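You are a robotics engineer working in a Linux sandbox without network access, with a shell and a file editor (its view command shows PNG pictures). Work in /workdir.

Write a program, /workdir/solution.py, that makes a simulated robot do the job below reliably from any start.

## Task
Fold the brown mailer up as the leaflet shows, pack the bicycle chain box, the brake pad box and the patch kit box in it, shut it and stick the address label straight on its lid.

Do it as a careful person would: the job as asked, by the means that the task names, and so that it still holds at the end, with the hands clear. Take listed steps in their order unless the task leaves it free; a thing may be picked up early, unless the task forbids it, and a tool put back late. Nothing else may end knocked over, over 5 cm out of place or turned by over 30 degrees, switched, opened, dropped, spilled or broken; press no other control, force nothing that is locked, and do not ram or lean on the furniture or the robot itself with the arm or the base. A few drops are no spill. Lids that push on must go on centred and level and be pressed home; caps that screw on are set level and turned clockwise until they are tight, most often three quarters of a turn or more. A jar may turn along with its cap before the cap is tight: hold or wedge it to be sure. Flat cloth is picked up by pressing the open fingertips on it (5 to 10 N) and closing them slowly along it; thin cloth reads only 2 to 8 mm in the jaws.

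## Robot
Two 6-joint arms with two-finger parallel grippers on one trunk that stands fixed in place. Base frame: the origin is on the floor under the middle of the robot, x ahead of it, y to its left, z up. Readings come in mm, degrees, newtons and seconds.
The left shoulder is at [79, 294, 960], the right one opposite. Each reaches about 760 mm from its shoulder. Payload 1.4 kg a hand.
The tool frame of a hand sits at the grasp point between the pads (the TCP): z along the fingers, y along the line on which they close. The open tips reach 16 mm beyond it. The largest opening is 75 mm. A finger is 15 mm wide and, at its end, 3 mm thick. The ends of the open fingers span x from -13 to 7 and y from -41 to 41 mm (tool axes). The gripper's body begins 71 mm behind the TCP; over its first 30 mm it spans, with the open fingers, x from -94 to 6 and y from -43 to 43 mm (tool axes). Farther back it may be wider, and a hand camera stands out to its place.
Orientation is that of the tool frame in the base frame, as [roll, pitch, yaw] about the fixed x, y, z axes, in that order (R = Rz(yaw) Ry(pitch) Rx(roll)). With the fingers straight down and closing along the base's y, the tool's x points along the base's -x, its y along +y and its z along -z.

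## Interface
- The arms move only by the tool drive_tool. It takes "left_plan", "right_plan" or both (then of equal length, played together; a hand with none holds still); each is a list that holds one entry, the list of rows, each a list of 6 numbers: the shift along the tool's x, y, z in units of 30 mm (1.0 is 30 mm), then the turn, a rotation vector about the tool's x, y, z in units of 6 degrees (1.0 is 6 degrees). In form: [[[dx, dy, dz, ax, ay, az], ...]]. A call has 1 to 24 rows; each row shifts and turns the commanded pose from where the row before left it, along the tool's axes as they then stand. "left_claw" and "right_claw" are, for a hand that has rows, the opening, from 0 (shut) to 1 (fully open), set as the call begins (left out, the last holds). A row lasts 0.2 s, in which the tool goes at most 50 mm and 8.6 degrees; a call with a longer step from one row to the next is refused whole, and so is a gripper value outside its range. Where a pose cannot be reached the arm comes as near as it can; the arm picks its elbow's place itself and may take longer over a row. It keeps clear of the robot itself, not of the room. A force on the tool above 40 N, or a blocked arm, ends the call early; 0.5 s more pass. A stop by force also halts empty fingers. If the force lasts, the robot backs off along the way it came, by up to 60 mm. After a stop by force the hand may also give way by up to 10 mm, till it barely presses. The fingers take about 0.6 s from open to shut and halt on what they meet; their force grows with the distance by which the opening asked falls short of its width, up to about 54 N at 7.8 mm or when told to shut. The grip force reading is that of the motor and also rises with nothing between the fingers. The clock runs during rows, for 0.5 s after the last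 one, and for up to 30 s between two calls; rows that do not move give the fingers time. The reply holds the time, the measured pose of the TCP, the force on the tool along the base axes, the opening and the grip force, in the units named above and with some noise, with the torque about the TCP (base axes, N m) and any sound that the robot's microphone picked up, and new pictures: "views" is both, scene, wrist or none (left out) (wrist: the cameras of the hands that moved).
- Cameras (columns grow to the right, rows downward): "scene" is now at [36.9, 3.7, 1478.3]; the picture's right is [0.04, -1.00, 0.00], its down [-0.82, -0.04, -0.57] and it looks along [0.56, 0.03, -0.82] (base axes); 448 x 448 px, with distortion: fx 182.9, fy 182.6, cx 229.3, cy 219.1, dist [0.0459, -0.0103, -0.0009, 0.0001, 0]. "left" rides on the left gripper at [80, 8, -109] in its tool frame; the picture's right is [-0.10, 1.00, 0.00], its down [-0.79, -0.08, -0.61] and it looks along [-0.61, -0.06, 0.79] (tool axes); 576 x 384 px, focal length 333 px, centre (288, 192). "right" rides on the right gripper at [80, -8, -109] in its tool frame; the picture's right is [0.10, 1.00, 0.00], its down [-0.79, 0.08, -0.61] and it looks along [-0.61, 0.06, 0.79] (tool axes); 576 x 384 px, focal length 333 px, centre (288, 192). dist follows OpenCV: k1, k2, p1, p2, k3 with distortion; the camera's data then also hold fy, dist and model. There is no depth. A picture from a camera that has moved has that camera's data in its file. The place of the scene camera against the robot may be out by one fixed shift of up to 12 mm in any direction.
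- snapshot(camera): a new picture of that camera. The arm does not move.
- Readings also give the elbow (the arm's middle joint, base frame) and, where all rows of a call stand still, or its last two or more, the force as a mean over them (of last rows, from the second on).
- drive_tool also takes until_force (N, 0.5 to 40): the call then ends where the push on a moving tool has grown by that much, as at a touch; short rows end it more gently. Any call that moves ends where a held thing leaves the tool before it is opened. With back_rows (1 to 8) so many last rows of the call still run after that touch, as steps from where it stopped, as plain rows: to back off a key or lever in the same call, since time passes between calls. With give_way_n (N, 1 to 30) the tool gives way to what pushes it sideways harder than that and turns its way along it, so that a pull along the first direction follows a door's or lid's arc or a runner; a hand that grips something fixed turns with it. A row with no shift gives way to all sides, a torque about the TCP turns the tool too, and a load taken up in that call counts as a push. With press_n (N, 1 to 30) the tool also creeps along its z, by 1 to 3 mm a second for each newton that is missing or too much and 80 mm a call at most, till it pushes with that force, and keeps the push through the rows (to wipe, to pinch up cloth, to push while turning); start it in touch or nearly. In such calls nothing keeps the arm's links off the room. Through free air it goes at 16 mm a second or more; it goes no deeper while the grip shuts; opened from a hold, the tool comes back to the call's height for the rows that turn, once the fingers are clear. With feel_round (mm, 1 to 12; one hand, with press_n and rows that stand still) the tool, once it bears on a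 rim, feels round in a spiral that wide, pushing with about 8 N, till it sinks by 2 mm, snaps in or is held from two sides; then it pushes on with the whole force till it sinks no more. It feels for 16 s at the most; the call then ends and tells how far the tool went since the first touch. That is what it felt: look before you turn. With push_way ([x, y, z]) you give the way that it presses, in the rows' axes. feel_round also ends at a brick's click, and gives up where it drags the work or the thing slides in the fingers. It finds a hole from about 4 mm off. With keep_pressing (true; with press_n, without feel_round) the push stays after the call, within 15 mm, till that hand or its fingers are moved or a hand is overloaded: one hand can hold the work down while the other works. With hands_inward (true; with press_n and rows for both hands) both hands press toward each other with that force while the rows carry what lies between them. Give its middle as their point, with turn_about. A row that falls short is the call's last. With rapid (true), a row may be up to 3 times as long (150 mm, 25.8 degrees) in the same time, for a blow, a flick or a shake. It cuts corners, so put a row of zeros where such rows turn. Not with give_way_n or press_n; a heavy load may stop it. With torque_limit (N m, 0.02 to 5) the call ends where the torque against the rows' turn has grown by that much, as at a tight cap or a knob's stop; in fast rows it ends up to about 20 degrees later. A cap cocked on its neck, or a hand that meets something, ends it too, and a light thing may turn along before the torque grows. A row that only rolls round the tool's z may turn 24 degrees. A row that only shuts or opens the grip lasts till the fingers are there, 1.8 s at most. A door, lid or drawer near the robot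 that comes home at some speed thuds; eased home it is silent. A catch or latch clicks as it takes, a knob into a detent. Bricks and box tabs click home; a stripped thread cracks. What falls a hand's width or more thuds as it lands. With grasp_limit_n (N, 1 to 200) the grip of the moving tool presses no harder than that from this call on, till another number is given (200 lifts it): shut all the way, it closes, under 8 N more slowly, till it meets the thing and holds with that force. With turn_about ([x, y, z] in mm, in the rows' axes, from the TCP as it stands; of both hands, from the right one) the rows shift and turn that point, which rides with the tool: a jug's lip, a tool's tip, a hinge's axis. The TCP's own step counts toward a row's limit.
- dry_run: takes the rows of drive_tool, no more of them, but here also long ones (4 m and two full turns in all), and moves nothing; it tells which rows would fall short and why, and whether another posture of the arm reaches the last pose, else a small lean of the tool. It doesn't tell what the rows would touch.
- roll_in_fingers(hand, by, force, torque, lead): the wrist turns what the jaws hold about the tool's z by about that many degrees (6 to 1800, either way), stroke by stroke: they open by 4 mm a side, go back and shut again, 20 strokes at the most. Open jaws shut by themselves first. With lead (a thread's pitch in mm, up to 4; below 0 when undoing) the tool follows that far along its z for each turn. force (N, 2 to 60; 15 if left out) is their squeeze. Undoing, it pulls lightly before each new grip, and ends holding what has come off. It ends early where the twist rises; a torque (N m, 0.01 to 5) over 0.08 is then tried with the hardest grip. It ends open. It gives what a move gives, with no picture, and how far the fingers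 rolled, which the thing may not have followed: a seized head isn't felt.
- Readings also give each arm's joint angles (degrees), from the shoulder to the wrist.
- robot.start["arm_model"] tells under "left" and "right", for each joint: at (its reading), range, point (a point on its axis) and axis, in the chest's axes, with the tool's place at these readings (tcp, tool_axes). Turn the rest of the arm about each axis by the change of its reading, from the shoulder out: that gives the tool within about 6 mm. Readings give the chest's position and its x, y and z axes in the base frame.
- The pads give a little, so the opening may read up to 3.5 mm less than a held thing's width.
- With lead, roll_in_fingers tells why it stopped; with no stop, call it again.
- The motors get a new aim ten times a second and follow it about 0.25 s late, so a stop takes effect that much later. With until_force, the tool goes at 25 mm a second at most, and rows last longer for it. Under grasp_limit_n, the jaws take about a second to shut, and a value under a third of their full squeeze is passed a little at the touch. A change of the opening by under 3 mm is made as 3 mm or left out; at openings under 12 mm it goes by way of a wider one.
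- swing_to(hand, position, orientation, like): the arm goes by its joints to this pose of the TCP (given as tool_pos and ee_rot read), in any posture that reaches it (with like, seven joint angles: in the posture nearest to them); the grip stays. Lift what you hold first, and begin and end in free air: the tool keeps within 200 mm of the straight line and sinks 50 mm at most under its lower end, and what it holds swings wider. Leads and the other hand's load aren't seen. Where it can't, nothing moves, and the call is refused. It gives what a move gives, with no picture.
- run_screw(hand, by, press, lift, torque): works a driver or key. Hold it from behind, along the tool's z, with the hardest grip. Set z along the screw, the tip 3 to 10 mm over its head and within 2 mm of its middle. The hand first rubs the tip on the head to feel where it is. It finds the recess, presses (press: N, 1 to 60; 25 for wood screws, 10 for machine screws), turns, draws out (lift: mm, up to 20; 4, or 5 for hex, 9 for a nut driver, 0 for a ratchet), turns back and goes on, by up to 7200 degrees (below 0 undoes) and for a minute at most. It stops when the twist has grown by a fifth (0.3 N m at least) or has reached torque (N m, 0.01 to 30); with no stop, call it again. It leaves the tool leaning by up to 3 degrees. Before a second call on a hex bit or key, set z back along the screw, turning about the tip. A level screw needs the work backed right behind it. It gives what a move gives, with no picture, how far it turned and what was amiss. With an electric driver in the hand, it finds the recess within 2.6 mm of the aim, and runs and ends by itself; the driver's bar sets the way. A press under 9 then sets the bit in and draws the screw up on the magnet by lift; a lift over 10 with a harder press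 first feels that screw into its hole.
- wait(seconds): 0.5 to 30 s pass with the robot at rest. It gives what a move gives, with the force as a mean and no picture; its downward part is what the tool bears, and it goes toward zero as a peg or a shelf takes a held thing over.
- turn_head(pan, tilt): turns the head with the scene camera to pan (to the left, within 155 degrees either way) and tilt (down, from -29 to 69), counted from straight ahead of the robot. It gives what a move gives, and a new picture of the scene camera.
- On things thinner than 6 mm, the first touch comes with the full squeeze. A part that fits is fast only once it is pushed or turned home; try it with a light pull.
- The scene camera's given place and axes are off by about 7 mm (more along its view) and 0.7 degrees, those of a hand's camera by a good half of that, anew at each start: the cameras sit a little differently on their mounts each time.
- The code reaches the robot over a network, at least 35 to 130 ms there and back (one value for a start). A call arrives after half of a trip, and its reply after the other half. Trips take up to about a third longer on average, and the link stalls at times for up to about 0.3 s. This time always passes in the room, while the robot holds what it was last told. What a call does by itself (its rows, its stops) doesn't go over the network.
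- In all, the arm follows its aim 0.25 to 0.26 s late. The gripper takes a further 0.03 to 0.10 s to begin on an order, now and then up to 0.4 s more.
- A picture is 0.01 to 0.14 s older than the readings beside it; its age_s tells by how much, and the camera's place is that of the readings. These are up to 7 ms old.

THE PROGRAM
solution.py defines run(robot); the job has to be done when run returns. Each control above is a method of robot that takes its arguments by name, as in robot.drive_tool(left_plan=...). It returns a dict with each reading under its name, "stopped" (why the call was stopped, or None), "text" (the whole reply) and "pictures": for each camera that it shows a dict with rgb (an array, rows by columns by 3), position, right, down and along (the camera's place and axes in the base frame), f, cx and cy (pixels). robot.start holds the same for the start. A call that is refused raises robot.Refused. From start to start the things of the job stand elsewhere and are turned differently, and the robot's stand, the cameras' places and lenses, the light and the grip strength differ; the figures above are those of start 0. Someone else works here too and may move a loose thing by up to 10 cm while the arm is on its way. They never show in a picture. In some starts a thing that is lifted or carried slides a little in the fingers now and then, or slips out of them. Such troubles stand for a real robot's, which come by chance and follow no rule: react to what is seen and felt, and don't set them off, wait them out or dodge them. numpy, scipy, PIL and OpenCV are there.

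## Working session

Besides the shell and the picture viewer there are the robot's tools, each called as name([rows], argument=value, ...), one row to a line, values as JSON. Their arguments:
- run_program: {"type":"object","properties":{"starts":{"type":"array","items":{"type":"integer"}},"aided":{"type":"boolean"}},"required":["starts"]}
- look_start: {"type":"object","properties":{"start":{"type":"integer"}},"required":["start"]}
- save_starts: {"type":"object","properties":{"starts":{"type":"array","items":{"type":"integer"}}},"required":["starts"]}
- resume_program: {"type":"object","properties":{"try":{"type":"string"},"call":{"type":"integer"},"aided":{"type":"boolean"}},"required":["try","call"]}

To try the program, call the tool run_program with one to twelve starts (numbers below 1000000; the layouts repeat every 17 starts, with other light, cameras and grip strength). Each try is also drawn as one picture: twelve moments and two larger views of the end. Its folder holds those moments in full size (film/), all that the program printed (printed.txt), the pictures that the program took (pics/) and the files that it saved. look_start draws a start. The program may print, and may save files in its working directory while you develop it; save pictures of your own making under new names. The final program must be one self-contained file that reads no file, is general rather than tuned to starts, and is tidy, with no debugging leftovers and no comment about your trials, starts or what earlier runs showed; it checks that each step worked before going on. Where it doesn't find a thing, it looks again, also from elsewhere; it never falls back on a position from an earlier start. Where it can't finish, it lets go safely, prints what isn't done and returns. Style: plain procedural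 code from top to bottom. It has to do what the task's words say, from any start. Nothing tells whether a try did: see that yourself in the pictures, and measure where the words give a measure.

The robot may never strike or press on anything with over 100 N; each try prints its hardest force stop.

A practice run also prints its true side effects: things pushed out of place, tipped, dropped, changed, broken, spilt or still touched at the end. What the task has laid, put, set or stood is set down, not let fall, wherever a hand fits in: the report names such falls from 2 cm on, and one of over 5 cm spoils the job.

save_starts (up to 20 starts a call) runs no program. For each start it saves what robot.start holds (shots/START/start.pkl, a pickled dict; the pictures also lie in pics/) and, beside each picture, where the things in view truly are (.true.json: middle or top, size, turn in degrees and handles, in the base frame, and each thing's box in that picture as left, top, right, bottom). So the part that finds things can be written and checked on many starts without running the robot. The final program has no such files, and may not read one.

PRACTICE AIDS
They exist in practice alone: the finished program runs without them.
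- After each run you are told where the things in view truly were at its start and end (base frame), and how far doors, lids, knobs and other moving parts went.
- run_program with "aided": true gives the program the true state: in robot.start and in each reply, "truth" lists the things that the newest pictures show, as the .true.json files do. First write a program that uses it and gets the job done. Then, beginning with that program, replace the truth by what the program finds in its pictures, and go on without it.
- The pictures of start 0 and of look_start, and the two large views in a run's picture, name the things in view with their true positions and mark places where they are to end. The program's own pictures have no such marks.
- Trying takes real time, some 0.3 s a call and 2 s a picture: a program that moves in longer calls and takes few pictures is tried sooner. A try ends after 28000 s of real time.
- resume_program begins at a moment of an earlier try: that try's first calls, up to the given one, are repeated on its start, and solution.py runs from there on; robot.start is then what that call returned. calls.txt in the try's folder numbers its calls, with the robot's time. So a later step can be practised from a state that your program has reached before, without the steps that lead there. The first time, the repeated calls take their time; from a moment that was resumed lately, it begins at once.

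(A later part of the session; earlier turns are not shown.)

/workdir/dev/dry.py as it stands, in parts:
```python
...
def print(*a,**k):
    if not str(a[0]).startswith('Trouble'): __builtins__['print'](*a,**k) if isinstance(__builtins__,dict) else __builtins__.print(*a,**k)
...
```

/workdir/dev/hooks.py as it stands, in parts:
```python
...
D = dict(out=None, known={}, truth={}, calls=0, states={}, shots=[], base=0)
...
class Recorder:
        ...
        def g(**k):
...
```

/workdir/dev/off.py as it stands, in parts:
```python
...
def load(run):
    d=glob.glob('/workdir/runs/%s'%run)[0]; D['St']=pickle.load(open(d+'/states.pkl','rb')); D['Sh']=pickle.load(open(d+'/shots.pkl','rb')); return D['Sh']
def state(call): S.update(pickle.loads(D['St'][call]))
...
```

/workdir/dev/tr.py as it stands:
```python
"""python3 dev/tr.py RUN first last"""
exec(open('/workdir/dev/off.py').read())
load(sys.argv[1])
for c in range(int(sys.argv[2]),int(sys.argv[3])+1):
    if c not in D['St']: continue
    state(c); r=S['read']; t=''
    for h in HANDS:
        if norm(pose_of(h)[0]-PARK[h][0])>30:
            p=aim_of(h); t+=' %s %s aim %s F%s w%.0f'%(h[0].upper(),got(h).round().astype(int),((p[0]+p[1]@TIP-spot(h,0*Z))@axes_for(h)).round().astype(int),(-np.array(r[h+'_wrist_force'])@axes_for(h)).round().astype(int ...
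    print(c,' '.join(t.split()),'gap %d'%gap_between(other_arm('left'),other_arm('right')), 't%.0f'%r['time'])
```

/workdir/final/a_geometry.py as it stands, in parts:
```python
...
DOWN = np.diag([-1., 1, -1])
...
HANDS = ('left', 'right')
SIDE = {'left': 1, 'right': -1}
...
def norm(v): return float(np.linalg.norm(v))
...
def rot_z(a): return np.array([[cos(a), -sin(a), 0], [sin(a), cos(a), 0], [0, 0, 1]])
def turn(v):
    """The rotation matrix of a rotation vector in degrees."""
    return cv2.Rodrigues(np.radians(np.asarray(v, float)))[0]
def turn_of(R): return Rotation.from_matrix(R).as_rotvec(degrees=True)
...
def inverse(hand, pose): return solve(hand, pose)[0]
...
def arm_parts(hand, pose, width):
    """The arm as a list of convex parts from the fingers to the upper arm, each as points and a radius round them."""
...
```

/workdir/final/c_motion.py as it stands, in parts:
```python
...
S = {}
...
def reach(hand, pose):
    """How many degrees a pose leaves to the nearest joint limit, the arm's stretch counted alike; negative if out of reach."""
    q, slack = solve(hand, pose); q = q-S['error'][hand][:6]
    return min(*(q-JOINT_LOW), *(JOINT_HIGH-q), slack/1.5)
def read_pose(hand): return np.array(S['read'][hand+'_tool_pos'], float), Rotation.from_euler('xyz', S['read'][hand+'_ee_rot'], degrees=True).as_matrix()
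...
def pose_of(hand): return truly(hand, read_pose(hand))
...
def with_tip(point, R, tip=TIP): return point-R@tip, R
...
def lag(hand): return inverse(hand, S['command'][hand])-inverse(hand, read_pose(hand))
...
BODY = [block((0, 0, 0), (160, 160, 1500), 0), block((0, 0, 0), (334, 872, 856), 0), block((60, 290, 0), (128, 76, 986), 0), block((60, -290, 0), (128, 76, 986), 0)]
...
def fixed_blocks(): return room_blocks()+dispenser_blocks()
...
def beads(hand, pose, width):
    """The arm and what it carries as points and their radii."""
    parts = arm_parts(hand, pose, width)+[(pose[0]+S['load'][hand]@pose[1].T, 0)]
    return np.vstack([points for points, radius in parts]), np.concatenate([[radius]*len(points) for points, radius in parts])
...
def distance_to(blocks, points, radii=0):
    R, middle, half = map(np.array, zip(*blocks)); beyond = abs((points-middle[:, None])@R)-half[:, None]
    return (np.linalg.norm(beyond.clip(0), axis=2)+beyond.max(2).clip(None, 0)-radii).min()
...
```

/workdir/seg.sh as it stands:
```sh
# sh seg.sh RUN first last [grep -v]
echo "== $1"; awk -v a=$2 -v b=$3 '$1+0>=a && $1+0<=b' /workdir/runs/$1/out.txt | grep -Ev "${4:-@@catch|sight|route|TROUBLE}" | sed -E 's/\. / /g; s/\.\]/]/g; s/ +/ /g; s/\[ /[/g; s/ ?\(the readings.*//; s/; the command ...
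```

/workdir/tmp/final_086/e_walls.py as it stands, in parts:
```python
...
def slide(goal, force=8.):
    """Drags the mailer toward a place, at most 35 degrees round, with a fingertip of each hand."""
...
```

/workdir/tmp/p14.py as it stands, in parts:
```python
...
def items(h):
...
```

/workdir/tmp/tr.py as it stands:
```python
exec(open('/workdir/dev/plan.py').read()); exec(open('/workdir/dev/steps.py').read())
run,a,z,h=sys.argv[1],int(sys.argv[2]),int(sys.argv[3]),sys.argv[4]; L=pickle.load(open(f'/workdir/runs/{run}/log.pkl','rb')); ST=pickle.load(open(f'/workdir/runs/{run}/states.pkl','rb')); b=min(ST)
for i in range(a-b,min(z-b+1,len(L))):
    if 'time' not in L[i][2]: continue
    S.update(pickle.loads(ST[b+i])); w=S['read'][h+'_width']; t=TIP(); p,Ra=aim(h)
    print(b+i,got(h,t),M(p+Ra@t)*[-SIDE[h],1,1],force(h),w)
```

```bash
cd /workdir; cat > tmp/t1.py <<'E'
exec(open('/workdir/dev/off.py').read())
for run,cs in (('088_start207',(77,95,113)),):
    load(run)
    for c in cs:
        state(c); print(c, S['read']['text'][:900]); print()
E
python3 tmp/t1.py; for s in 204 208 211 214 217 219 220; do grep -n "blocked" runs/088_start$s/out.txt | cut -c1-140 | head -8; done; grep -l blocked runs/08[0-7]*/out.txt; sh seg.sh 088_start217 60 140; sh seg.sh 088_start208 60 160
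```

```text
77 time: 121.5
left_tool_pos: [456.3, 231.5, 766.6]
left_ee_rot: [139.5, 36.6, 79.9]
left_wrist_force: [0.9, 0.3, -0.1]
left_ft_torque: [0.02, -0.08, 0.0]
left_width: 0.0
left_gripper_force: 38.6
left_joint angles: [1.9, 31.7, 0.0, 141.8, -37.0, 57.2, -70.8]
left_elbow: [219.0, 295.0, 1185.0]
right_tool_pos: [443.5, 15.5, 776.4]
right_ee_rot: [-135.7, 35.3, -76.4]
right_wrist_force: [-0.4, 0.4, 0.3]
right_ft_torque: [0.03, -0.07, 0.01]
right_width: 0.0
right_gripper_force: 38.6
right_joint angles: [42.6, 40.6, 0.0, 123.1, -37.9, 88.7, -45.6]
right_elbow: [201.1, -170.1, 1160.9]
left joints allow a turn about the tool's z of: [40.0, -200.0]
right joints allow a turn about the tool's z of: [170.0, -70.0]
chest position: [-0.3, 0.2, 960.0]
chest axes: [[1.0, 0.0, 0.0], [0.0, 1.0, 0.0], [0.0, 0.0, 1.0]]
head pan, tilt: [0.0, 58.0]
stops so far: 1
stopped in row 24 (left hand): the arm was block

95 time: 164.1
left_tool_pos: [451.1, 230.6, 766.6]
left_ee_rot: [139.9, 36.6, 80.2]
left_wrist_force: [-0.2, -0.4, -0.3]
left_ft_torque: [0.04, -0.09, -0.02]
left_width: 0.0
left_gripper_force: 38.9
left_joint angles: [2.2, 31.1, 0.0, 142.9, -37.3, 57.5, -70.6]
left_elbow: [216.2, 294.1, 1186.0]
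right_tool_pos: [440.0, 11.0, 776.5]
right_ee_rot: [-136.7, 35.1, -77.5]
right_wrist_force: [-0.1, 0.8, 0.1]
right_ft_torque: [0.01, -0.07, -0.02]
right_width: 0.0
right_gripper_force: 38.6
right_joint angles: [42.6, 39.7, 0.0, 123.9, -37.0, 88.9, -45.1]
right_elbow: [199.0, -172.9, 1163.1]
left joints allow a turn about the tool's z of: [40.0, -200.0]
right joints allow a turn about the tool's z of: [170.0, -70.0]
chest position: [-0.3, 0.2, 960.0]
chest axes: [[1.0, 0.0, 0.0], [0.0, 1.0, 0.0], [0.0, 0.0, 1.0]]
head pan, tilt: [0.0, 58.0]
stops so far: 2
stopped in row 24 (left hand): the arm was 

113 time: 206.5
left_tool_pos: [442.2, 224.8, 765.9]
left_ee_rot: [140.7, 37.6, 80.3]
left_wrist_force: [-0.3, 0.2, -0.5]
left_ft_torque: [0.03, -0.11, 0.03]
left_width: 0.0
left_gripper_force: 38.7
left_joint angles: [2.9, 30.5, 0.0, 144.4, -37.9, 57.0, -69.7]
left_elbow: [213.9, 291.9, 1187.1]
right_tool_pos: [438.0, 10.2, 777.9]
right_ee_rot: [-136.2, 35.2, -76.9]
right_wrist_force: [0.0, 0.3, 0.2]
right_ft_torque: [0.0, -0.05, -0.06]
right_width: 0.0
right_gripper_force: 38.4
right_joint angles: [42.6, 39.3, 0.0, 124.8, -38.0, 88.7, -45.3]
right_elbow: [198.0, -173.1, 1163.8]
left joints allow a turn about the tool's z of: [40.0, -200.0]
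right joints allow a turn about the tool's z of: [170.0, -70.0]
chest position: [-0.3, 0.2, 960.0]
chest axes: [[1.0, 0.0, 0.0], [0.0, 1.0, 0.0], [0.0, 0.0, 1.0]]
head pan, tilt: [0.0, 58.0]
stops so far: 3
stopped in row 24 (left hand): the arm was bloc

13:78 !! he arm was blocked (hand on something outside); the commanded pose is now the measured one
14:78 TROUBLE the arm was stopped: stopped in row 24 (left hand): the arm was blocked (hand on something outside); the commanded pose is now
18:96 !! he arm was blocked (hand on something outside); the commanded pose is now the measured one
19:96 TROUBLE the arm was stopped: stopped in row 24 (left hand): the arm was blocked (hand on something outside); the commanded pose is now
18:103 !! he arm was blocked (hand on something outside); the commanded pose is now the measured one
19:103 TROUBLE the arm was stopped: stopped in row 24 (right hand): the arm was blocked (hand on something outside); the commanded pose is n
23:121 !! ped in row 24 (left hand): the arm was blocked; the commanded pose is now the measured one
24:121 TROUBLE the arm was stopped: stopped in row 24 (left hand): the arm was blocked; the commanded pose is now the measured one 
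28:139 !! ped in row 24 (left hand): the arm was blocked; the commanded pose is now the measured one
29:139 TROUBLE the arm was stopped: stopped in row 24 (left hand): the arm was blocked; the commanded pose is now the measured one 
18:98 !! he arm was blocked (hand on something outside); the commanded pose is now the measured one
19:98 TROUBLE the arm was stopped: stopped in row 24 (right hand): the arm was blocked (hand on something outside); the commanded pose is no
23:116 !! he arm was blocked (hand on something outside); the commanded pose is now the measured one
24:116 TROUBLE the arm was stopped: stopped in row 24 (right hand): the arm was blocked (hand on something outside); the commanded pose is n
108:530 !! arm was blocked (forearm on something outside); the commanded pose is now the measured one
111:539 TROUBLE the arm was stopped: stopped in row 2 (left hand): the arm was blocked (forearm on something outside); the commanded pose is
runs/083_start1/out.txt
runs/083_start9/out.txt
runs/085_start0/out.txt
runs/086_start12/out.txt
runs/086_start14/out.txt
runs/086_start9/out.txt
== 088_start217
60 look at bicycle chain box [377.6 377 145.2] 0.70 err [-6.4 5 0.2]
60 shift bicycle chain box [377.6 377 -34.8] 0 [368 440 0] 
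62 look at bicycle chain box [377.8 374.8 -35.3] 0.96 err [-6.2 2.8 -0.3]
68 picked bicycle chain box 44.6 [-1 -0.1 1.2] 
79 STEP moving the patch kit box aside 
81 look at patch kit box [383.8 -114.9 11.6] 0.86 err [-5.2 0.1 0.6]
81 shift patch kit box [383.8 -114.9 -168.4] 10 [388 -260 0] 
83 look at patch kit box [383.3 -117.5 -168.6] 0.71 err [-5.7 -2.5 0.4]
87 picked patch kit box 37.1 [-0.5 -1.3 -0.3] 
98 STEP raising the front and back walls 
103 !! he arm was blocked (hand on something outside)
117 look 0.94 at [434 160 -120] err [-3.8 2.9 -0.1] | 
117 STEP raising the front and back walls 
121 !! ped in row 24 (left hand): the arm was blocked
135 look 0.94 at [434 160 -120] err [-3.3 2.6 0.9] rwt+5 riw-6 | 
135 STEP raising the front and back walls 
139 !! ped in row 24 (left hand): the arm was blocked
== 088_start208
63 picked bicycle chain box 44.6 [-0.6 -0.3 -1.7] 
74 STEP raising the front and back walls 
78 !! he arm was blocked (hand on something outside)
92 look 0.95 at [463 4 -99] err [-1.6 2.1 -0.4] | 
92 STEP raising the front and back walls 
96 !! he arm was blocked (hand on something outside)
110 look 0.95 at [453 10 -99] err [-0.9 1.8 0.1] | 
110 STEP raising the front and back walls 
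124 look 0.95 at [378 43 -93] err [-3 1.7 -0.3] liw-4 | 
139 @tipped r [54 -47 100] [-1 5 -2] w51 fw=6 bw=46 B[16 0 0] t47
147 look 0.91 at [381 40 -93] err [-4.2 0.5 0.4] bw-20 lwt+4 | fw~6 bw=20 tilt 21
```

```bash
cd /workdir; for r in 083_start1 083_start9 085_start0 086_start12 086_start14 086_start9; do echo $r; grep -n "TROUBLE.*blocked\|CRASH.*blocked" runs/$r/out.txt | cut -c1-170 | head -4; done; diff <(grep -A22 "^def slide" tmp/final_086/e_walls.py) <(grep -A26 "^def slide" final/e_walls.py) | cut -c1-250 | head -30; for s in 204 211 214 219; do sh seg.sh 088_start$s 30 135 | grep -v "look at\|shift\|picked"; done
```

```text
083_start1
42:257 TROUBLE the arm was stopped: stopped in row 3 (right hand): the arm was blocked (hand on something outside); the commanded pose is now the measured one 
083_start9
105:573 TROUBLE the arm was stopped: stopped in row 2 (left hand): the arm was blocked; the commanded pose is now the measured one 
085_start0
77:623 TROUBLE the arm was stopped: stopped in row 24 (right hand): the arm was blocked (forearm on something outside); the commanded pose is now the measured one 
086_start12
67:353 TROUBLE the arm was stopped: stopped in row 2 (left hand): the arm was blocked (forearm on something outside); the commanded pose is now the measured one 
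086_start14
86:432 TROUBLE the arm was stopped: stopped in row 6 (right hand): the arm was blocked (hand on something outside); the commanded pose is now the measured one 
107:532 TROUBLE the arm was stopped: stopped in row 2 (right hand): the arm was blocked; the commanded pose is now the measured one 
086_start9
82:402 TROUBLE the arm was stopped: stopped in row 6 (right hand): the arm was blocked (hand on something outside); the commanded pose is now the measured one 
98:474 TROUBLE the arm was stopped: stopped in row 6 (right hand): the arm was blocked; the commanded pose is now the measured one 
23a24,27
>         poses += [dragging(1, 1), dragging(1, 0)]+[moved(touch(hand, 1, R), z*Z) for z in (0, 10, 25, 45)]
>         rows = [reading_for(hand, pose) for pose in poses]; paths[hand] = [row for a, b in zip([S['command'][hand]]+rows, rows) for row in (between(a, b, .5), b)]
>     drive(paths); S['place'] = start+change/1.12; park(*HANDS); look()
> def carry(goal):
== 088_start204
49 table [346 -446 504] 
49 errors 15 [0.6 -0.4 0.7 -0.4 2.8 -1.4] [-0.4 -0 0.5 1.6 -1.5 -0.7] 
55 stages [372 42 -92.5] [410 76 -91] 
55 STEP raising the front and back walls 
69 look 0.93 at [468 -12 -72] err [-2 4.7 0.2] | 
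75 look 0.94 at [467 -13 -72] err [-2.6 4.2 0.2] | 
89 look 0.90 at [373 37 -89] err [-3.1 3.4 -0.1] lfe+6 riw-4 | 
102 look 0.90 at [373 39 -90] err [-2.4 3.9 0.2] lfe+8 riw-4 | 
117 @tipped r [65 -48 100] [-4 6 -1] w50 fw=6 bw=44 B[20 -4 3] t45
125 look 0.92 at [377 34 -87] err [-6.4 3.4 0 ] bw-19 | fw~6 bw=20 tilt 21
== 088_start211
49 table [262 -514 436] 
49 errors 15 [-0.2 0.1 0.4 -0.7 -1 -0.8] [-0.2 0 -0.2 -0.1 0.4 -1.1] 
53 stages [372 42 -92.5] [410 76 -91] 
53 STEP moving the bicycle chain box aside 
74 STEP moving the brake pad box aside 
96 STEP raising the front and back walls 
110 look 0.96 at [371 43 -83] err [0.4 -1.3 -0.3] liw-4 | 
123 look 0.95 at [373 43 -91] err [0.3 -1.5 -0.2] | 
== 088_start214
49 table [288 -510 440] 
49 errors 15 [-0.4 -0 0.6 0.9 -2.3 0.3] [-0.6 0.7 0.2 4.3 0.1 1.2] 
62 stages [372 42 -92.5] [410 76 -91] 
62 STEP moving the brake pad box aside 
79 STEP raising the front and back walls 
93 look 0.95 at [378 45 -97] err [-9.8 -4.5 -0.8] | 
106 look 0.94 at [376 45 -95] err [-10.2 -4.4 -0.3] riw-4 | 
117 !! arm can: row 2 (row 2: the arm would meet the other arm; short by 3.0 mm and 0.0 degrees)
118 !! arm can: row 1 (row 1: the arm would meet the other arm; short by 5.0 mm and 0.0 degrees)
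119 !! arm can: row 1 (row 1: the arm would meet the other arm; short by 5.0 mm and 0.0 degrees)
120 !! arm can: row 1 (row 1: the arm would meet the other arm; short by 4.0 mm and 0.0 degrees)
121 @tipped r [68 -89 39] [-2 8 -1] w51 fw=5 bw=13 B[5 -3 2] t13
129 !! can: row 8 (row 8: the arm would meet the robot's body; short by 20.0 mm and 3.0 degrees)
== 088_start219
49 table [310 -542 408] 
49 errors 15 [-0 0.4 -0.3 0.5 0.4 1.8] [-0.3 0.3 -0.3 -1.5 -1.2 -0.7] 
54 stages [372 42 -92.5] [410 46 -91] 
54 STEP moving the bicycle chain box aside 
74 STEP raising the front and back walls 
88 look 0.95 at [375 38 -89] err [2.3 -0.6 -0.1] | 
101 look 0.95 at [375 38 -90] err [2.7 -1.6 0.4] | 
116 @tipped r [67 -59 98] [-3 8 -3] w50 fw=7 bw=24 l=11 B[19 -8 5] t34
124 look 0.94 at [382 30 -85] err [1.3 -0.8 0.3] bw-6 | fw~7 bw=7 tilt 7
```

```bash
cd /workdir; cat dev/off.py | head -40; cat > tmp/t1.py <<'E'
exec(open('/workdir/dev/off.py').read())
import re
class Stop(Exception): pass
def probe(run,call):
    load(run); state(call); goal=S['stages']['flat']; g=globals()
    keep={n:g[n] for n in ('travel','sight','drive')}
    def drv(paths):
        t=''
        for h,rows in paths.items():
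            c=rows[23]; p0=rows[9]
            t+=' | %s n%d lead-from-touch %s rot %.1f dq %s'%(h[0],len(rows),(c[0]-p0[0]).round(),norm(turn_of(p0[1].T@c[1])),(inverse(h,c)-inverse(h,p0)).round())
        print(run,call,S['place'].round(),t); raise Stop
    g.update(travel=lambda *a,**k:None,sight=lambda *a:None,drive=drv)
    try: slide(goal)
    except Stop: pass
    g.update(keep)
for run,cs in (('088_start207',(76,94,112)),('088_start208',(77,95,113)),('088_start217',(102,120)),('088_start204',(58,78)),('088_start211',(99,)),('088_start214',(82,)),('088_start219',(77,))):
    for c in cs: probe(run,c)
E
python3 tmp/t1.py
```

```text
import glob,sys
for f in sorted(glob.glob('/workdir/final/[a-z]_*.py'))+['/workdir/dev/hooks.py']: exec(compile(open(f).read(),f,'exec'))
D['out']=sys.stdout
def load(run):
    d=glob.glob('/workdir/runs/%s'%run)[0]; D['St']=pickle.load(open(d+'/states.pkl','rb')); D['Sh']=pickle.load(open(d+'/shots.pkl','rb')); return D['Sh']
def state(call): S.update(pickle.loads(D['St'][call]))
def shot(s,keep=False):
    st=pickle.loads(D['St'][s['call']-1])
    if not keep: S.update(st)
    old=S['read']; S['read']=st['read']; r=dict(s['pic'],rgb=cv2.imdecode(s['pic']['rgb'],1),camera=s['camera'],arms={h:(read_pose(h),width_of(h)) for h in HANDS}); S['read']=old; return r
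def draw(view,place=None,ang=None,mask=True):
    im=view['rgb'][...,::-1].copy()
    if mask: im[view['free']==0]=im[view['free']==0]//4*3+np.uint8([50,0,0])
    if place is not None:
        _,_,px,n,ends=visible_edges(view,panel_poses(place,ang))
        for p,e in zip(px,ends): cv2.circle(im,tuple(np.rint(p*16).astype(int)),14,(0,255,0) if e else (0,0,255),-1,cv2.LINE_AA,4)
    return im[::-1,::-1] if 'dist' not in view else cv2.resize(im[110:302,80:368],None,fx=2,fy=2)
def sheet(ims,cols=3,scale=.7):
    ims=list(ims); ims+=[0*ims[0]]*(-len(ims)%cols); cv2.imwrite('/workdir/tmp/a.png',cv2.resize(np.vstack([np.hstack(ims[i:i+cols]) for i in range(0,len(ims),cols)]),None,fx=scale,fy=scale,interpolation=cv2.INTER_AREA))
088_start207 76 [ 453.  143. -102.]  | l n64 lead-from-touch [-93. -30. -46.] rot 17.5 dq [5. 1. 8. 5. 0. 5.] | r n64 lead-from-touch [-69. -81. -72.] rot 19.5 dq [-2.  1.  9.  9.  0.  1.]
088_start207 94 [ 450.  141. -101.]  | l n64 lead-from-touch [-92. -30. -45.] rot 17.4 dq [5. 1. 7. 5. 0. 5.] | r n64 lead-from-touch [-68. -80. -72.] rot 19.5 dq [-2.  1.  9.  9.  0.  1.]
088_start207 112 [ 447.  139. -101.]  | l n62 lead-from-touch [-91. -30. -45.] rot 17.2 dq [5. 1. 8. 5. 0. 5.] | r n62 lead-from-touch [-69. -81. -71.] rot 19.5 dq [-2.  1.  9.  9.  0.  1.]
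088_start208 77 [ 480.   -5. -100.]  | l n62 lead-from-touch [-103.   45.  -63.] rot 19.2 dq [ 0.  0. 11.  8. -1.  2.] | r n62 lead-from-touch [-90.  -2. -58.] rot 16.9 dq [ 4.  2.  6.  8. -3.  5.]
088_start208 95 [463.   3. -99.]  | l n56 lead-from-touch [-97.  39. -43.] rot 17.1 dq [-0. -1. 11.  6.  2.  1.] | r n56 lead-from-touch [-87.  -0. -40.] rot 14.7 dq [ 4.  1.  7.  4. -1.  4.]
088_start208 113 [452.   9. -99.]  | l n54 lead-from-touch [-96.  40. -39.] rot 16.5 dq [ 0. -1. 11.  6.  1.  2.] | r n54 lead-from-touch [-83.  -1. -37.] rot 13.8 dq [ 4.  1.  7.  5. -3.  4.]
088_start217 102 [ 435.  165. -123.]  | l n76 lead-from-touch [-89. -27. -51.] rot 17.7 dq [ 4.  1.  7.  6. -0.  5.] | r n76 lead-from-touch [-41. -87. -63.] rot 18.2 dq [-3.  2.  7.  9.  1.  0.]
088_start217 120 [ 434.  161. -120.]  | l n74 lead-from-touch [-89. -28. -50.] rot 17.5 dq [ 4.  1.  7.  6. -0.  5.] | r n74 lead-from-touch [-44. -87. -64.] rot 18.3 dq [-3.  2.  7.  9.  1.  0.]
088_start204 58 [487.  -5. -64.]  | l n72 lead-from-touch [-78.  40. -56.] rot 17.6 dq [-1.  2.  6. 10.  2. -1.] | r n72 lead-from-touch [-104.   -8.  -61.] rot 18.0 dq [ 3.  1. 10.  7. -0.  2.]
088_start204 78 [468. -14. -72.]  | l n66 lead-from-touch [-77.  46. -49.] rot 17.3 dq [-2.  1.  7.  9.  3. -0.] | r n66 lead-from-touch [-99.  -3. -49.] rot 16.6 dq [ 3.  0.  9.  6. -0.  4.]
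088_start211 99 [444. -51. -53.]  | l n72 lead-from-touch [-49.  68. -38.] rot 14.8 dq [-3.  1.  6.  7.  1. -0.] | r n72 lead-from-touch [-88.   4. -42.] rot 14.9 dq [ 4.  1.  7.  6. -4.  4.]
088_start214 82 [ 451.   30. -113.]  | l n58 lead-from-touch [-100.   27.  -43.] rot 16.8 dq [ 1. -1. 11.  6.  2.  2.] | r n58 lead-from-touch [-78. -13. -45.] rot 15.5 dq [ 2.  2.  5.  7. -2.  3.]
088_start219 77 [427.  13. -76.]  | l n54 lead-from-touch [-69.  46. -36.] rot 15.8 dq [-1.  2.  5.  8.  2.  1.] | r n54 lead-from-touch [-91. -13. -35.] rot 14.8 dq [ 3. -0.  9.  5. -2.  4.]
```

```bash
cd /workdir; cat > tmp/t1.py <<'E'
exec(open('/workdir/dev/off.py').read())
out=[]
for s in (204,208,211,219,220):
    run='088_start%d'%s; D['St']=pickle.load(open('/workdir/runs/%s/states.pkl'%run,'rb'))
    for c in D['St']:
        state(c)
        if 'left_tool_pos' not in S['read']: continue
        for h in HANDS:
            p,R=read_pose(h); a,T=S['command'][h]
            out.append((round(norm(a-p)),round(norm(turn_of(R.T@T)),1),np.abs(lag(h)).round().astype(int).tolist(),s,c,h,S['read']['time']))
seen=set(); o2=[]
for o in out:
    if (o[3],o[5],o[0]//3) not in seen: seen.add((o[3],o[5],o[0]//3)); o2.append(o)
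for o in sorted(o2,key=lambda o:-o[0])[:16]: print(o)
print()
for o in sorted(o2,key=lambda o:-o[1])[:10]: print(o)
E
python3 tmp/t1.py
```

```text
(143, 24.4, [0, 8, 5, 11, 4, 1], 204, 420, 'right', 767.5)
(135, 23.2, [0, 7, 5, 11, 4, 1], 204, 419, 'right', 766.5)
(135, 23.7, [0, 8, 4, 11, 3, 1], 219, 419, 'right', 728.5)
(120, 22.2, [0, 7, 3, 11, 6, 0], 211, 417, 'right', 724.0)
(119, 22.0, [0, 7, 4, 11, 6, 0], 211, 494, 'right', 848.5)
(117, 21.7, [0, 7, 3, 11, 6, 0], 208, 526, 'right', 936.4)
(115, 21.7, [0, 7, 3, 11, 6, 0], 208, 535, 'right', 951.6)
(110, 21.3, [0, 6, 3, 11, 5, 1], 208, 544, 'right', 967.7)
(109, 21.4, [0, 7, 3, 6, 15, 3], 219, 210, 'left', 377.7)
(108, 21.1, [0, 7, 3, 5, 16, 4], 204, 202, 'left', 390.5)
(107, 20.9, [0, 7, 3, 4, 16, 3], 204, 190, 'left', 376.7)
(106, 19.7, [0, 5, 3, 10, 8, 2], 204, 274, 'right', 532.5)
(106, 19.8, [0, 5, 3, 11, 8, 3], 208, 631, 'right', 1127.4)
(105, 19.6, [0, 6, 3, 10, 8, 2], 211, 300, 'right', 541.9)
(105, 19.0, [0, 6, 4, 9, 5, 1], 219, 392, 'right', 676.4)
(104, 18.9, [0, 5, 4, 10, 2, 0], 204, 405, 'right', 732.4)

(143, 24.4, [0, 8, 5, 11, 4, 1], 204, 420, 'right', 767.5)
(135, 23.7, [0, 8, 4, 11, 3, 1], 219, 419, 'right', 728.5)
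(135, 23.2, [0, 7, 5, 11, 4, 1], 204, 419, 'right', 766.5)
(120, 22.2, [0, 7, 3, 11, 6, 0], 211, 417, 'right', 724.0)
(119, 22.0, [0, 7, 4, 11, 6, 0], 211, 494, 'right', 848.5)
(117, 21.7, [0, 7, 3, 11, 6, 0], 208, 526, 'right', 936.4)
(115, 21.7, [0, 7, 3, 11, 6, 0], 208, 535, 'right', 951.6)
(109, 21.4, [0, 7, 3, 6, 15, 3], 219, 210, 'left', 377.7)
(110, 21.3, [0, 6, 3, 11, 5, 1], 208, 544, 'right', 967.7)
(108, 21.1, [0, 7, 3, 5, 16, 4], 204, 202, 'left', 390.5)
```

```bash
cd /workdir; python3 dev/tr.py 088_start204 57 63;  python3 dev/tr.py 088_start204 77 83; python3 dev/tr.py 088_start208 77 79; python3 dev/tr.py 088_start208 95 97;  python3 dev/tr.py 088_start208 113 117; python3 dev/tr.py 088_start217 102 104; python3 dev/tr.py 088_start217 120 122; python3 dev/tr.py 088_start214 82 86;  python3 dev/tr.py 088_start219 77 81
```

```text
57 L [102 38 51] aim [100 36 48] F[ 0 0 -1] w0 R [108 -3 49] aim [107 -1 48] F[ 0 1 -1] w0 gap 179 t90
58 L [103 38 51] aim [101 36 48] F[ 0 0 -1] w0 R [107 -3 49] aim [106 0 48] F[ 0 1 -1] w0 gap 179 t90
59 L [116 30 3] aim [175 -19 -57] F[ 1 -1 -12] w0 R [ 75 -30 2] aim [ 67 -102 -58] F[ -2 -1 -11] w0 gap 172 t95
60 L [150 -8 2] aim [209 -50 -50] F[ 4 0 -9] w0 R [ 1 -116 4] aim [ 11 -186 -48] F[ 0 -1 -9] w0 gap 163 t101
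61 L [102 25 45] aim [103 28 48] F[ 0 -1 3] w0 R [104 -22 45] aim [101 -21 48] F[0 0 2] w0 gap 178 t106
62 R [104 -22 46] aim [101 -21 48] F[0 0 1] w0 gap 278 t109
63  gap 428 t112
77 L [104 31 50] aim [102 30 48] F[-1 1 0] w0 R [109 4 49] aim [106 6 48] F[ 0 1 -1] w0 gap 129 t147
78 L [105 31 50] aim [103 30 48] F[-1 1 0] w0 R [108 4 49] aim [106 6 48] F[ 0 1 -1] w0 gap 129 t147
79 L [119 25 3] aim [175 -31 -48] F[ 2 -1 -10] w0 R [ 92 -14 3] aim [ 77 -93 -46] F[-2 -4 -7] w0 gap 131 t152
80 L [166 -5 3] aim [217 -64 -41] F[ 4 -2 -10] w0 R [ 27 -96 4] aim [ 24 -172 -38] F[-3 -4 -8] w0 gap 129 t158
81 L [108 20 46] aim [107 23 48] F[0 0 0] w0 R [103 -9 48] aim [100 -11 48] F[ 1 -3 3] w0 gap 128 t162
82 R [103 -9 48] aim [100 -11 48] F[-1 0 0] w0 gap 259 t165
83  gap 429 t168
77 L [109 8 49] aim [107 7 48] F[-1 1 0] w0 R [104 29 50] aim [102 29 48] F[ 0 -1 0] w0 gap 81 t116
78 L [112 -11 11] aim [112 -11 11] F[-1 0 -1] w0 R [93 19 11] aim [93 19 11] F[0 0 0] w0 gap 74 t122
79 L [113 -16 6] aim [112 -11 11] F[ 1 0 -1] w0 R [94 14 7] aim [93 19 11] F[-1 0 0] w0 gap 77 t123
95 L [109 0 40] aim [107 9 48] F[0 0 0] w0 R [106 19 40] aim [102 29 48] F[-1 0 -1] w0 gap 55 t156
96 L [112 -10 7] aim [112 -10 7] F[0 0 0] w0 R [96 14 7] aim [96 14 7] F[1 1 0] w0 gap 49 t163
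97 L [113 -15 4] aim [112 -10 7] F[ 0 -1 1] w0 R [96 10 5] aim [96 14 7] F[0 0 0] w0 gap 51 t164
113 L [111 -4 41] aim [108 9 48] F[ 0 2 -1] w0 R [106 20 43] aim [102 29 48] F[-1 3 -1] w0 gap 91 t196
114 L [114 -22 1] aim [132 -96 -37] F[ 0 -5 -10] w0 R [97 5 2] aim [118 -57 -33] F[ -2 -5 -12] w0 gap 86 t202
115 L [ 133 -105 4] aim [129 -99 3] F[ 0 -2 -1] w0 R [ 76 -56 5] aim [ 76 -54 3] F[-1 1 -2] w0 gap 89 t207
116 L [114 -15 43] aim [110 -3 48] F[0 1 2] w0 R [103 11 42] aim [99 19 48] F[-1 1 0] w0 gap 91 t209
117 R [103 11 42] aim [99 19 48] F[0 0 0] w0 gap 245 t211
102 L [ 78 -15 2] aim [ 31 -75 -47] F[-4 -2 -8] w0 R [115 52 2] aim [195 60 -64] F[ 0 4 -11] w0 gap 106 t154
103 L [-15 -28 15] aim [-15 -28 15] F[-1 0 1] w0 R [154 77 10] aim [154 77 10] F[0 0 0] w0 gap 88 t160
104 L [-16 -33 10] aim [-15 -28 15] F[-1 -1 0] w0 R [160 77 4] aim [154 77 10] F[1 0 0] w0 gap 92 t161
120 L [102 -19 34] aim [106 -8 48] F[ 1 -1 -1] w0 R [105 49 36] aim [97 45 48] F[0 1 0] w0 gap 113 t197
121 L [86 -4 12] aim [86 -4 12] F[ 0 1 -1] w0 R [110 50 9] aim [110 50 9] F[ 2 1 -1] w0 gap 106 t203
122 L [84 -8 8] aim [86 -4 12] F[ 0 0 -1] w0 R [112 49 7] aim [110 50 9] F[-1 0 -2] w0 gap 107 t204
82 L [110 -4 50] aim [108 -3 48] F[ 0 1 -1] w0 R [100 38 49] aim [99 38 48] F[-1 1 0] w0 gap 119 t123
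83 L [103 -29 3] aim [ 93 -110 -39] F[-1 -5 -9] w0 R [99 24 2] aim [145 -33 -38] F[ 1 -5 -7] w0 gap 116 t129
84 L [ 78 -129 3] aim [ 68 -207 -29] F[-3 -5 -8] w0 R [ 99 -17 4] aim [142 -68 -33] F[ -1 -5 -10] w0 gap 116 t135
85 L [110 -19 45] aim [107 -17 48] F[0 2 0] w0 R [99 32 45] aim [97 33 48] F[0 0 2] w0 gap 119 t137
86 R [99 31 45] aim [97 33 48] F[-1 0 1] w0 gap 267 t140
77 L [103 27 50] aim [104 27 48] F[-1 1 -1] w0 R [107 9 47] aim [106 10 48] F[0 1 0] w0 gap 83 t117
78 L [115 20 2] aim [168 -31 -33] F[ 3 -1 -9] w0 R [98 -9 2] aim [ 95 -86 -35] F[-2 -5 -8] w0 gap 88 t122
79 L [135 7 5] aim [136 7 3] F[ 1 0 -3] w0 R [ 61 -71 5] aim [ 57 -77 3] F[-2 2 -1] w0 gap 84 t128
80 L [105 23 47] aim [105 24 48] F[0 0 1] w0 R [106 -2 45] aim [103 -2 48] F[0 0 2] w0 gap 85 t130
81 R [106 -2 45] aim [103 -2 48] F[0 0 1] w0 gap 239 t132
```

```bash
cd /workdir; cat > tmp/t1.py <<'E'
exec(open('/workdir/dev/off.py').read())
for run in sorted(glob.glob('runs/08[3-8]_start*')):
    run=run[5:]
    try: Sh=load(run)
    except Exception: continue
    for i,s in enumerate(Sh):
        if 'slide' in s['by'] and 'sight' in s['by']:
            state(s['call']); nxt=[t for t in Sh[i+1:] if t['truth'] and any(x['name']=='brown mailer' for x in t['truth'])]
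            tp=lambda t:[np.array([*x['centre'][:2],x['yaw']]) for x in t['truth'] if x['name']=='brown mailer'][0]
            if not nxt or not s['truth']: continue
            a,b=tp(s),tp(nxt[0]); goal=S['stages']['flat']; t=''
            for h in HANDS:
                R=pose_of(h)[1]; t+=' %s up-in-tool %s'%(h[0],(R.T@Z).round(2).tolist())
            print(run,s['call'],a.round(),'want',(goal-S['place']).round(),'got',(b-a).round(),t, 'BLOCK' if any(D['St'].get(c) and pickle.loads(D['St'][c])['read'].get('stopped') for c in range(s['call'],nxt[0]['call'])) else '', 'bw%d'%S['angles']['back'])
E
python3 tmp/t1.py 2>&1 | sed -E 's/\. / /g; s/\.\]/]/g; s/ +/ /g; s/\[ /[/g; s/up-in-tool //g'
```

```text
083_start1 96 [370 -9 -98] want [8 55 6] got [9 56 5] l [-0.26, 0.0, -0.97] r [-0.26, -0.0, -0.97] bw0
083_start15 78 [424 14 -76] want [-55 25 -17] got [-55 24 -12] l [-0.26, 0.0, -0.97] r [-0.26, -0.0, -0.97] bw0
083_start15 92 [369 38 -88] want [1 1 -4] got [3 1 -4] l [-0.26, -0.0, -0.97] r [-0.26, 0.0, -0.97] bw1
083_start15 374 [417 127 -92] want [-44 -33 -1] got [-67 29 22] l [-0.26, -0.01, -0.97] r [-0.26, -0.0, -0.97] bw67
083_start15 394 [350 156 -70] want [19 -117 -23] got [27 -97 1] l [-0.26, 0.0, -0.97] r [-0.27, -0.0, -0.96] bw67
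083_start6 83 [541 146 138] want [-164 -105 129] got [-111 -65 22] l [-0.42, 0.2, -0.89] r [-0.42, -0.2, -0.89] bw0
083_start6 98 [430 81 160] want [-54 -38 108] got [-51 -34 17] l [-0.37, -0.21, -0.91] r [-0.36, 0.21, -0.91] bw0
083_start6 112 [379 47 177] want [-1 -4 90] got [-4 1 -339] l [-0.13, -0.22, -0.97] r [-0.13, 0.22, -0.97] bw0
083_start6 125 [375 48 -162] want [3 -5 69] got [0 0 25] l [-0.13, -0.22, -0.97] r [-0.12, 0.22, -0.97] bw0
083_start6 138 [375 48 -137] want [4 -5 45] got [6 -3 32] l [-0.26, -0.01, -0.97] r [-0.26, 0.0, -0.97] bw0
083_start6 151 [381 45 -105] want [-3 -3 13] got [-3 -3 11] l [-0.25, 0.0, -0.97] r [-0.25, -0.0, -0.97] bw1
083_start6 355 [402 67 -83] want [-25 -25 -10] got [11 10 -8] l [-0.26, -0.01, -0.97] r [-0.25, 0.0, -0.97] bw74
083_start9 96 [490 159 -114] want [-124 -116 22] got [-98 -90 17] l [-0.42, -0.01, -0.91] r [-0.42, -0.0, -0.91] bw0
083_start9 110 [392 69 -97] want [-24 -25 5] got [-24 -25 2] l [-0.25, -0.0, -0.97] r [-0.26, 0.0, -0.97] bw0
083_start9 311 [395 66 -85] want [-27 -23 -7] got [10 12 -5] l [-0.25, -0.01, -0.97] r [-0.26, -0.0, -0.96] bw75
083_start9 552 [406 206 -89] want [-40 -164 -3] got [-32 -134 24] l [-0.26, -0.0, -0.97] r [-0.29, -0.01, -0.96] bw65
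083_start9 587 [405 99 -45] want [-46 -42 -46] got [-8 -9 -24] l [-0.26, -0.0, -0.96] r [-0.29, -0.02, -0.96] bw77
083_start9 607 [397 90 -69] want [-30 -49 -24] got [3 -12 -20] l [-0.26, 0.0, -0.97] r [-0.29, -0.01, -0.96] bw45
084_start0 68 [489 -9 -64] want [-116 46 -29] got [-118 41 -21] l [-0.26, 0.0, -0.97] r [-0.25, -0.0, -0.97] bw0
084_start0 83 [371 32 -85] want [4 5 -8] got [3 5 -6] l [-0.25, -0.0, -0.97] r [-0.26, 0.0, -0.97] bw1
084_start0 214 [426 78 -90] want [-52 -40 -3] got [-17 -7 0] l [-0.26, -0.01, -0.97] r [-0.25, -0.0, -0.97] bw80
084_start15 78 [424 14 -76] want [-55 25 -17] got [-54 24 -12] l [-0.26, -0.0, -0.97] r [-0.26, -0.0, -0.97] bw0
084_start15 92 [370 38 -88] want [1 1 -4] got [0 1 -3] l [-0.25, 0.01, -0.97] r [-0.26, 0.0, -0.97] bw0
084_start7 96 [444 -48 -53] want [-76 92 -39] got [-79 89 -27] l [-0.26, -0.0, -0.97] r [-0.26, -0.01, -0.97] bw0
084_start7 111 [365 41 -80] want [3 3 -12] got [2 4 -10] l [-0.26, -0.0, -0.97] r [-0.25, -0.0, -0.97] bw0
085_start0 417 [417 57 -80] want [-44 -18 -13] got [14 14 -2] l [-0.26, -0.02, -0.97] r [-0.25, 0.02, -0.97] bw88
085_start0 430 [431 71 -82] want [-58 -32 -10] got [-3 0 0] l [-0.26, -0.01, -0.97] r [-0.25, 0.02, -0.97] bw89
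085_start0 443 [428 71 -82] want [-56 -32 -11] got [-2 -1 0] l [-0.26, -0.01, -0.96] r [-0.25, 0.02, -0.97] bw88
085_start0 456 [426 70 -82] want [-54 -32 -11] got [-1 1 0] l [-0.26, -0.01, -0.96] r [-0.25, 0.02, -0.97] bw88
085_start0 469 [425 71 -82] want [-52 -32 -11] got [-1 -1 1] l [-0.26, -0.02, -0.97] r [-0.25, 0.02, -0.97] bw88
085_start0 482 [424 70 -81] want [-52 -31 -11] got [-1 0 0] l [-0.26, -0.02, -0.96] r [-0.25, 0.02, -0.97] bw88
085_start0 495 [423 70 -81] want [-51 -31 -11] got [0 0 0] l [-0.26, -0.02, -0.96] r [-0.25, 0.02, -0.97] bw88
085_start0 508 [423 70 -81] want [-52 -31 -12] got [1 1 0] l [-0.26, -0.02, -0.96] r [-0.25, 0.02, -0.97] bw89
085_start0 622 [426 61 -83] want [-51 -32 -12] got [3 -9 -2] l [-0.25, -0.02, -0.97] r [-0.25, 0.02, -0.97] BLOCK bw87
086_start1 98 [370 -9 -98] want [7 54 6] got [9 54 5] l [-0.25, -0.0, -0.97] r [-0.26, 0.0, -0.97] bw0
086_start12 76 [404 88 -74] want [-37 -45 -18] got [-35 -46 -16] l [-0.25, -0.0, -0.97] r [-0.25, -0.0, -0.97] bw0
086_start14 132 [391 9 -75] want [-24 33 -18] got [-22 31 -14] l [-0.25, 0.0, -0.97] r [-0.26, 0.0, -0.97] bw0
086_start14 145 [369 40 -89] want [-2 1 -3] got [0 0 -1] l [-0.26, -0.0, -0.97] r [-0.26, -0.0, -0.97] bw0
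086_start5 74 [442 130 -99] want [-69 -91 6] got [-68 -87 5] l [-0.26, -0.0, -0.97] r [-0.26, -0.0, -0.97] bw0
086_start9 100 [490 159 -114] want [-124 -115 22] got [-98 -90 18] l [-0.42, 0.0, -0.91] r [-0.42, -0.0, -0.91] bw0
086_start9 114 [392 69 -96] want [-24 -26 4] got [-23 -25 2] l [-0.25, 0.0, -0.97] r [-0.26, 0.0, -0.97] bw0
088_start204 58 [489 -9 -64] want [-115 47 -29] got [-19 -8 -8] l [-0.75, -0.18, -0.64] r [-0.74, 0.19, -0.64] bw0
088_start204 78 [470 -17 -72] want [-96 56 -21] got [-94 51 -17] l [-0.67, 0.06, -0.74] r [-0.67, -0.05, -0.74] bw0
088_start204 92 [376 34 -89] want [-0 4 -3] got [-1 1 -1] l [-0.42, 0.0, -0.91] r [-0.42, -0.0, -0.91] bw1
088_start207 76 [450 140 -102] want [-81 -101 10] got [-3 -2 1] l [-0.53, 0.56, -0.64] r [-0.53, -0.55, -0.64] BLOCK bw0
088_start207 94 [447 138 -101] want [-78 -99 9] got [-2 -1 0] l [-0.55, 0.51, -0.66] r [-0.52, -0.52, -0.68] BLOCK bw1
088_start207 112 [445 137 -101] want [-75 -97 8] got [-5 -1 2] l [-0.55, 0.51, -0.66] r [-0.52, -0.52, -0.68] BLOCK bw1
088_start208 77 [482 -6 -100] want [-108 47 8] got [-17 8 1] l [-0.4, 0.57, -0.72] r [-0.4, -0.57, -0.72] BLOCK bw0
088_start208 95 [465 2 -99] want [-91 39 7] got [-11 6 0] l [-0.24, 0.36, -0.9] r [-0.26, -0.35, -0.9] BLOCK bw0
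088_start208 113 [454 8 -99] want [-80 33 6] got [-73 33 6] l [-0.41, 0.15, -0.9] r [-0.43, -0.16, -0.89] bw0
088_start208 212 [394 76 -95] want [-20 -37 2] got [5 0 1] l [-0.56, -0.04, -0.83] r [-0.58, 0.04, -0.82] bw82
088_start211 99 [444 -48 -53] want [-72 93 -39] got [-73 92 -30] l [-0.25, 0.4, -0.88] r [-0.25, -0.4, -0.88] bw0
088_start211 113 [371 44 -83] want [2 -1 -9] got [2 0 -8] l [-0.42, -0.0, -0.91] r [-0.41, -0.0, -0.91] bw0
088_start214 82 [461 36 -112] want [-79 12 20] got [-73 14 16] l [-0.57, 0.2, -0.8] r [-0.57, -0.19, -0.8] bw0
088_start214 96 [388 50 -96] want [-6 -3 5] got [-2 -1 1] l [-0.42, 0.01, -0.91] r [-0.42, 0.0, -0.91] bw0
088_start214 147 [388 46 -93] want [-6 0 2] got [32 30 3] l [-0.57, 0.2, -0.8] r [-0.57, -0.19, -0.8] bw1
088_start217 101 [439 161 -124] want [-63 -123 31] got [-1 -4 4] l [-0.53, 0.55, -0.64] r [-0.55, -0.55, -0.63] BLOCK bw0
088_start217 120 [438 157 -120] want [-62 -119 28] got [-1 0 -1] l [-0.54, 0.5, -0.68] r [-0.51, -0.53, -0.67] BLOCK bw0
088_start217 138 [437 157 -121] want [-61 -118 28] got [-1 0 0] l [-0.55, 0.5, -0.67] r [-0.51, -0.53, -0.67] BLOCK bw0
088_start219 77 [424 14 -76] want [-55 29 -17] got [-51 25 -13] l [-0.41, 0.2, -0.89] r [-0.42, -0.2, -0.89] bw0
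088_start219 91 [373 39 -89] want [-3 4 -3] got [-1 1 -1] l [-0.42, 0.0, -0.91] r [-0.42, 0.0, -0.91] bw0
088_start220 97 [437 65 -80] want [-71 -16 -12] got [-12 -4 -3] l [-0.56, 0.38, -0.74] r [-0.56, -0.38, -0.74] BLOCK bw0
088_start220 115 [425 61 -83] want [-58 -13 -9] got [-8 -2 -2] l [-0.42, 0.35, -0.84] r [-0.4, -0.35, -0.85] BLOCK bw0
088_start220 133 [417 59 -85] want [-50 -10 -7] got [-45 -13 -6] l [-0.57, 0.15, -0.81] r [-0.56, -0.14, -0.82] bw0
088_start220 255 [387 71 -92] want [-22 -24 -0] got [10 2 1] l [-0.57, -0.05, -0.82] r [-0.57, 0.01, -0.82] bw81
```

```bash
cd /workdir; grep -n "def arm_parts" -A14 final/a_geometry.py | cut -c1-260; cat > tmp/t1.py <<'E'
exec(open('/workdir/dev/off.py').read())
for run,c in (('088_start207',76),('088_start204',58),('088_start217',101),('088_start219',91)):
    load(run); state(c)
    for hand in HANDS:
      for place in (S['place'],S['stages']['flat']):
        R=turn([-SIDE[hand]*15,0,0])@rot_z(-SIDE[hand]*90)@DOWN
        p=np.array([place[0],place[1]+SIDE[hand]*105,753+30]); pose=with_tip(p,R)
        parts=arm_parts(hand,pose,0)
        print(run,hand,place.round(),'reach %d'%reach(hand,pose),[[int(distance_to([b],pts,r)) for pts,r in parts] for b in BODY[1:]],'other',[int(distance_to([b],*beads(hand,pose,0))) for b in fixed_blocks()])
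E
python3 tmp/t1.py
```

```text
77:def arm_parts(hand, pose, width):
78-    """The arm as a list of convex parts from the fingers to the upper arm, each as points and a radius round them."""
79-    p, R = pose; along = np.linspace(0, 1, 8)[:, None]
80-    parts = [(FINGER*[1, s, 1]+[0, s*width/2, 0], 0) for s in (-1, 1)]
81-    parts += [(PALM, 0), ([-44, 0, -100]-90*along*Z, 29), (np.array([[20, 0, -112], [53, 0, -112], [86, 8*SIDE[hand], -118]]), 17)]
82-    parts = [(p+points@R.T, radius) for points, radius in parts]
83-    _, joints, axes = chain(hand, inverse(hand, pose)); motor = axes[4]*np.sign(axes[4]@cross(joints[4]-joints[3], axes[3]))
84-    parts.append((joints[4]+motor*(45+33*along[::7]), 36))
85-    return parts+[(joints[i]+(joints[j]-joints[i])*along*share, radius) for i, j, share, radius in ((3, 4, 1, 38), (2, 3, 1, 38), (2, 1, .55, 45))]
86-#: The mailer's panels: parent, a point on the crease, the crease's axis and the outline on the flat blank
87-def mirrored(outline): return [(-x, y) for x, y in outline[::-1]]
88-def symmetric(half): return half+mirrored(half)
89-def panel_table():
90-    panels = {'floor': (None, None, None, symmetric([(88.4, -49.2), (88.4, 49.2)])), 'front': ('floor', (0, -49.2), -X, symmetric([(0.1, -93.8), (5, -95.2), (8.7, -99), (10, -104), (85, -104), (85, -49.2)])), 'back': ('floor', (0, 49.2), X, symmetric([(85, 
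91-    for hand in HANDS:
088_start207 left [ 453.  143. -102.] reach 40 [[261, 286, 243, 261, 271, 314, 270, 269, 154], [304, 329, 286, 300, 312, 337, 290, 179, 29], [522, 536, 515, 559, 626, 587, 564, 533, 501]] other [31, 259, 229, 309, 175, 154, 29, 501, 321, 332]
088_start207 left [372.  42. -92.] reach 55 [[180, 205, 162, 182, 191, 236, 196, 232, 165], [236, 259, 216, 236, 231, 276, 226, 165, 35], [393, 406, 386, 430, 498, 444, 435, 438, 481]] other [31, 348, 330, 378, 145, 162, 35, 386, 298, 298]
088_start207 right [ 453.  143. -102.] reach 17 [[286, 261, 243, 261, 271, 306, 270, 204, 114], [356, 335, 319, 357, 406, 373, 356, 348, 375], [421, 402, 383, 402, 361, 443, 388, 161, 9]] other [31, 278, 497, 573, 109, 114, 319, 9, 182, 168]
088_start207 right [372.  42. -92.] reach 54 [[205, 180, 162, 182, 191, 233, 196, 230, 158], [343, 328, 318, 362, 426, 371, 366, 370, 450], [296, 275, 256, 276, 248, 317, 264, 171, 28]] other [31, 356, 598, 677, 119, 158, 318, 28, 236, 219]
088_start204 left [487.  -5. -64.] reach 37 [[295, 320, 277, 295, 305, 344, 302, 250, 134], [360, 384, 340, 360, 352, 400, 349, 166, 17], [438, 455, 425, 468, 526, 490, 470, 450, 453]] other [31, 232, 266, 305, 146, 134, 17, 425, 233, 245]
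088_start204 left [372.  42. -92.] reach 55 [[180, 205, 162, 182, 191, 236, 196, 232, 165], [236, 259, 216, 236, 231, 276, 226, 165, 35], [393, 406, 386, 430, 498, 444, 435, 438, 481]] other [31, 348, 242, 290, 145, 162, 35, 386, 309, 311]
088_start204 right [487.  -5. -64.] reach 39 [[320, 295, 277, 295, 305, 344, 302, 253, 135], [461, 444, 432, 475, 534, 497, 477, 456, 458], [381, 357, 337, 357, 350, 397, 346, 166, 18]] other [31, 231, 557, 637, 148, 135, 432, 18, 52, 46]
088_start204 right [372.  42. -92.] reach 55 [[205, 180, 162, 182, 191, 233, 196, 230, 158], [343, 328, 318, 362, 426, 371, 366, 370, 450], [296, 275, 256, 276, 248, 317, 264, 171, 28]] other [31, 356, 510, 589, 119, 158, 318, 28, 148, 127]
088_start217 left [ 435.  165. -123.] reach 32 [[242, 267, 224, 243, 253, 297, 253, 265, 158], [285, 310, 267, 281, 293, 319, 272, 180, 31], [530, 542, 523, 567, 635, 596, 573, 543, 506]] other [31, 229, 211, 291, 178, 158, 31, 506, 311, 354]
088_start217 left [372.  42. -92.] reach 55 [[180, 205, 162, 182, 191, 236, 196, 232, 165], [236, 259, 216, 236, 231, 276, 226, 165, 35], [393, 406, 386, 430, 498, 444, 435, 438, 481]] other [31, 300, 334, 382, 145, 162, 35, 386, 238, 260]
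088_start217 right [ 435.  165. -123.] reach 17 [[267, 242, 224, 243, 253, 288, 253, 201, 114], [331, 310, 293, 330, 378, 345, 329, 325, 362], [421, 403, 385, 403, 356, 445, 389, 161, 10]] other [31, 251, 479, 552, 101, 114, 293, 10, 106, 123]
088_start217 right [372.  42. -92.] reach 53 [[205, 180, 162, 182, 191, 233, 196, 230, 158], [343, 328, 318, 362, 426, 371, 366, 370, 450], [296, 275, 256, 276, 248, 317, 264, 171, 28]] other [31, 308, 602, 681, 119, 158, 318, 28, 101, 99]
088_start219 left [375.  38. -89.] reach 52 [[183, 208, 165, 185, 194, 239, 199, 234, 164], [240, 264, 220, 240, 235, 280, 230, 166, 34], [392, 405, 384, 428, 496, 443, 433, 436, 480]] other [31, 309, 150, 195, 144, 164, 34, 384, 356, 375]
088_start219 left [372.  42. -92.] reach 52 [[180, 205, 162, 182, 191, 236, 196, 232, 165], [236, 259, 216, 236, 231, 276, 226, 165, 35], [393, 406, 386, 430, 498, 444, 435, 438, 481]] other [31, 312, 146, 194, 145, 162, 35, 386, 360, 379]
088_start219 right [375.  38. -89.] reach 52 [[208, 183, 165, 185, 194, 236, 199, 232, 158], [348, 333, 323, 367, 431, 377, 371, 375, 452], [296, 275, 256, 276, 250, 317, 265, 171, 28]] other [31, 316, 418, 498, 121, 158, 323, 28, 182, 181]
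088_start219 right [372.  42. -92.] reach 52 [[205, 180, 162, 182, 191, 233, 196, 230, 158], [343, 328, 318, 362, 426, 371, 366, 370, 450], [296, 275, 256, 276, 248, 317, 264, 171, 28]] other [31, 320, 414, 493, 119, 158, 318, 28, 186, 186]
```

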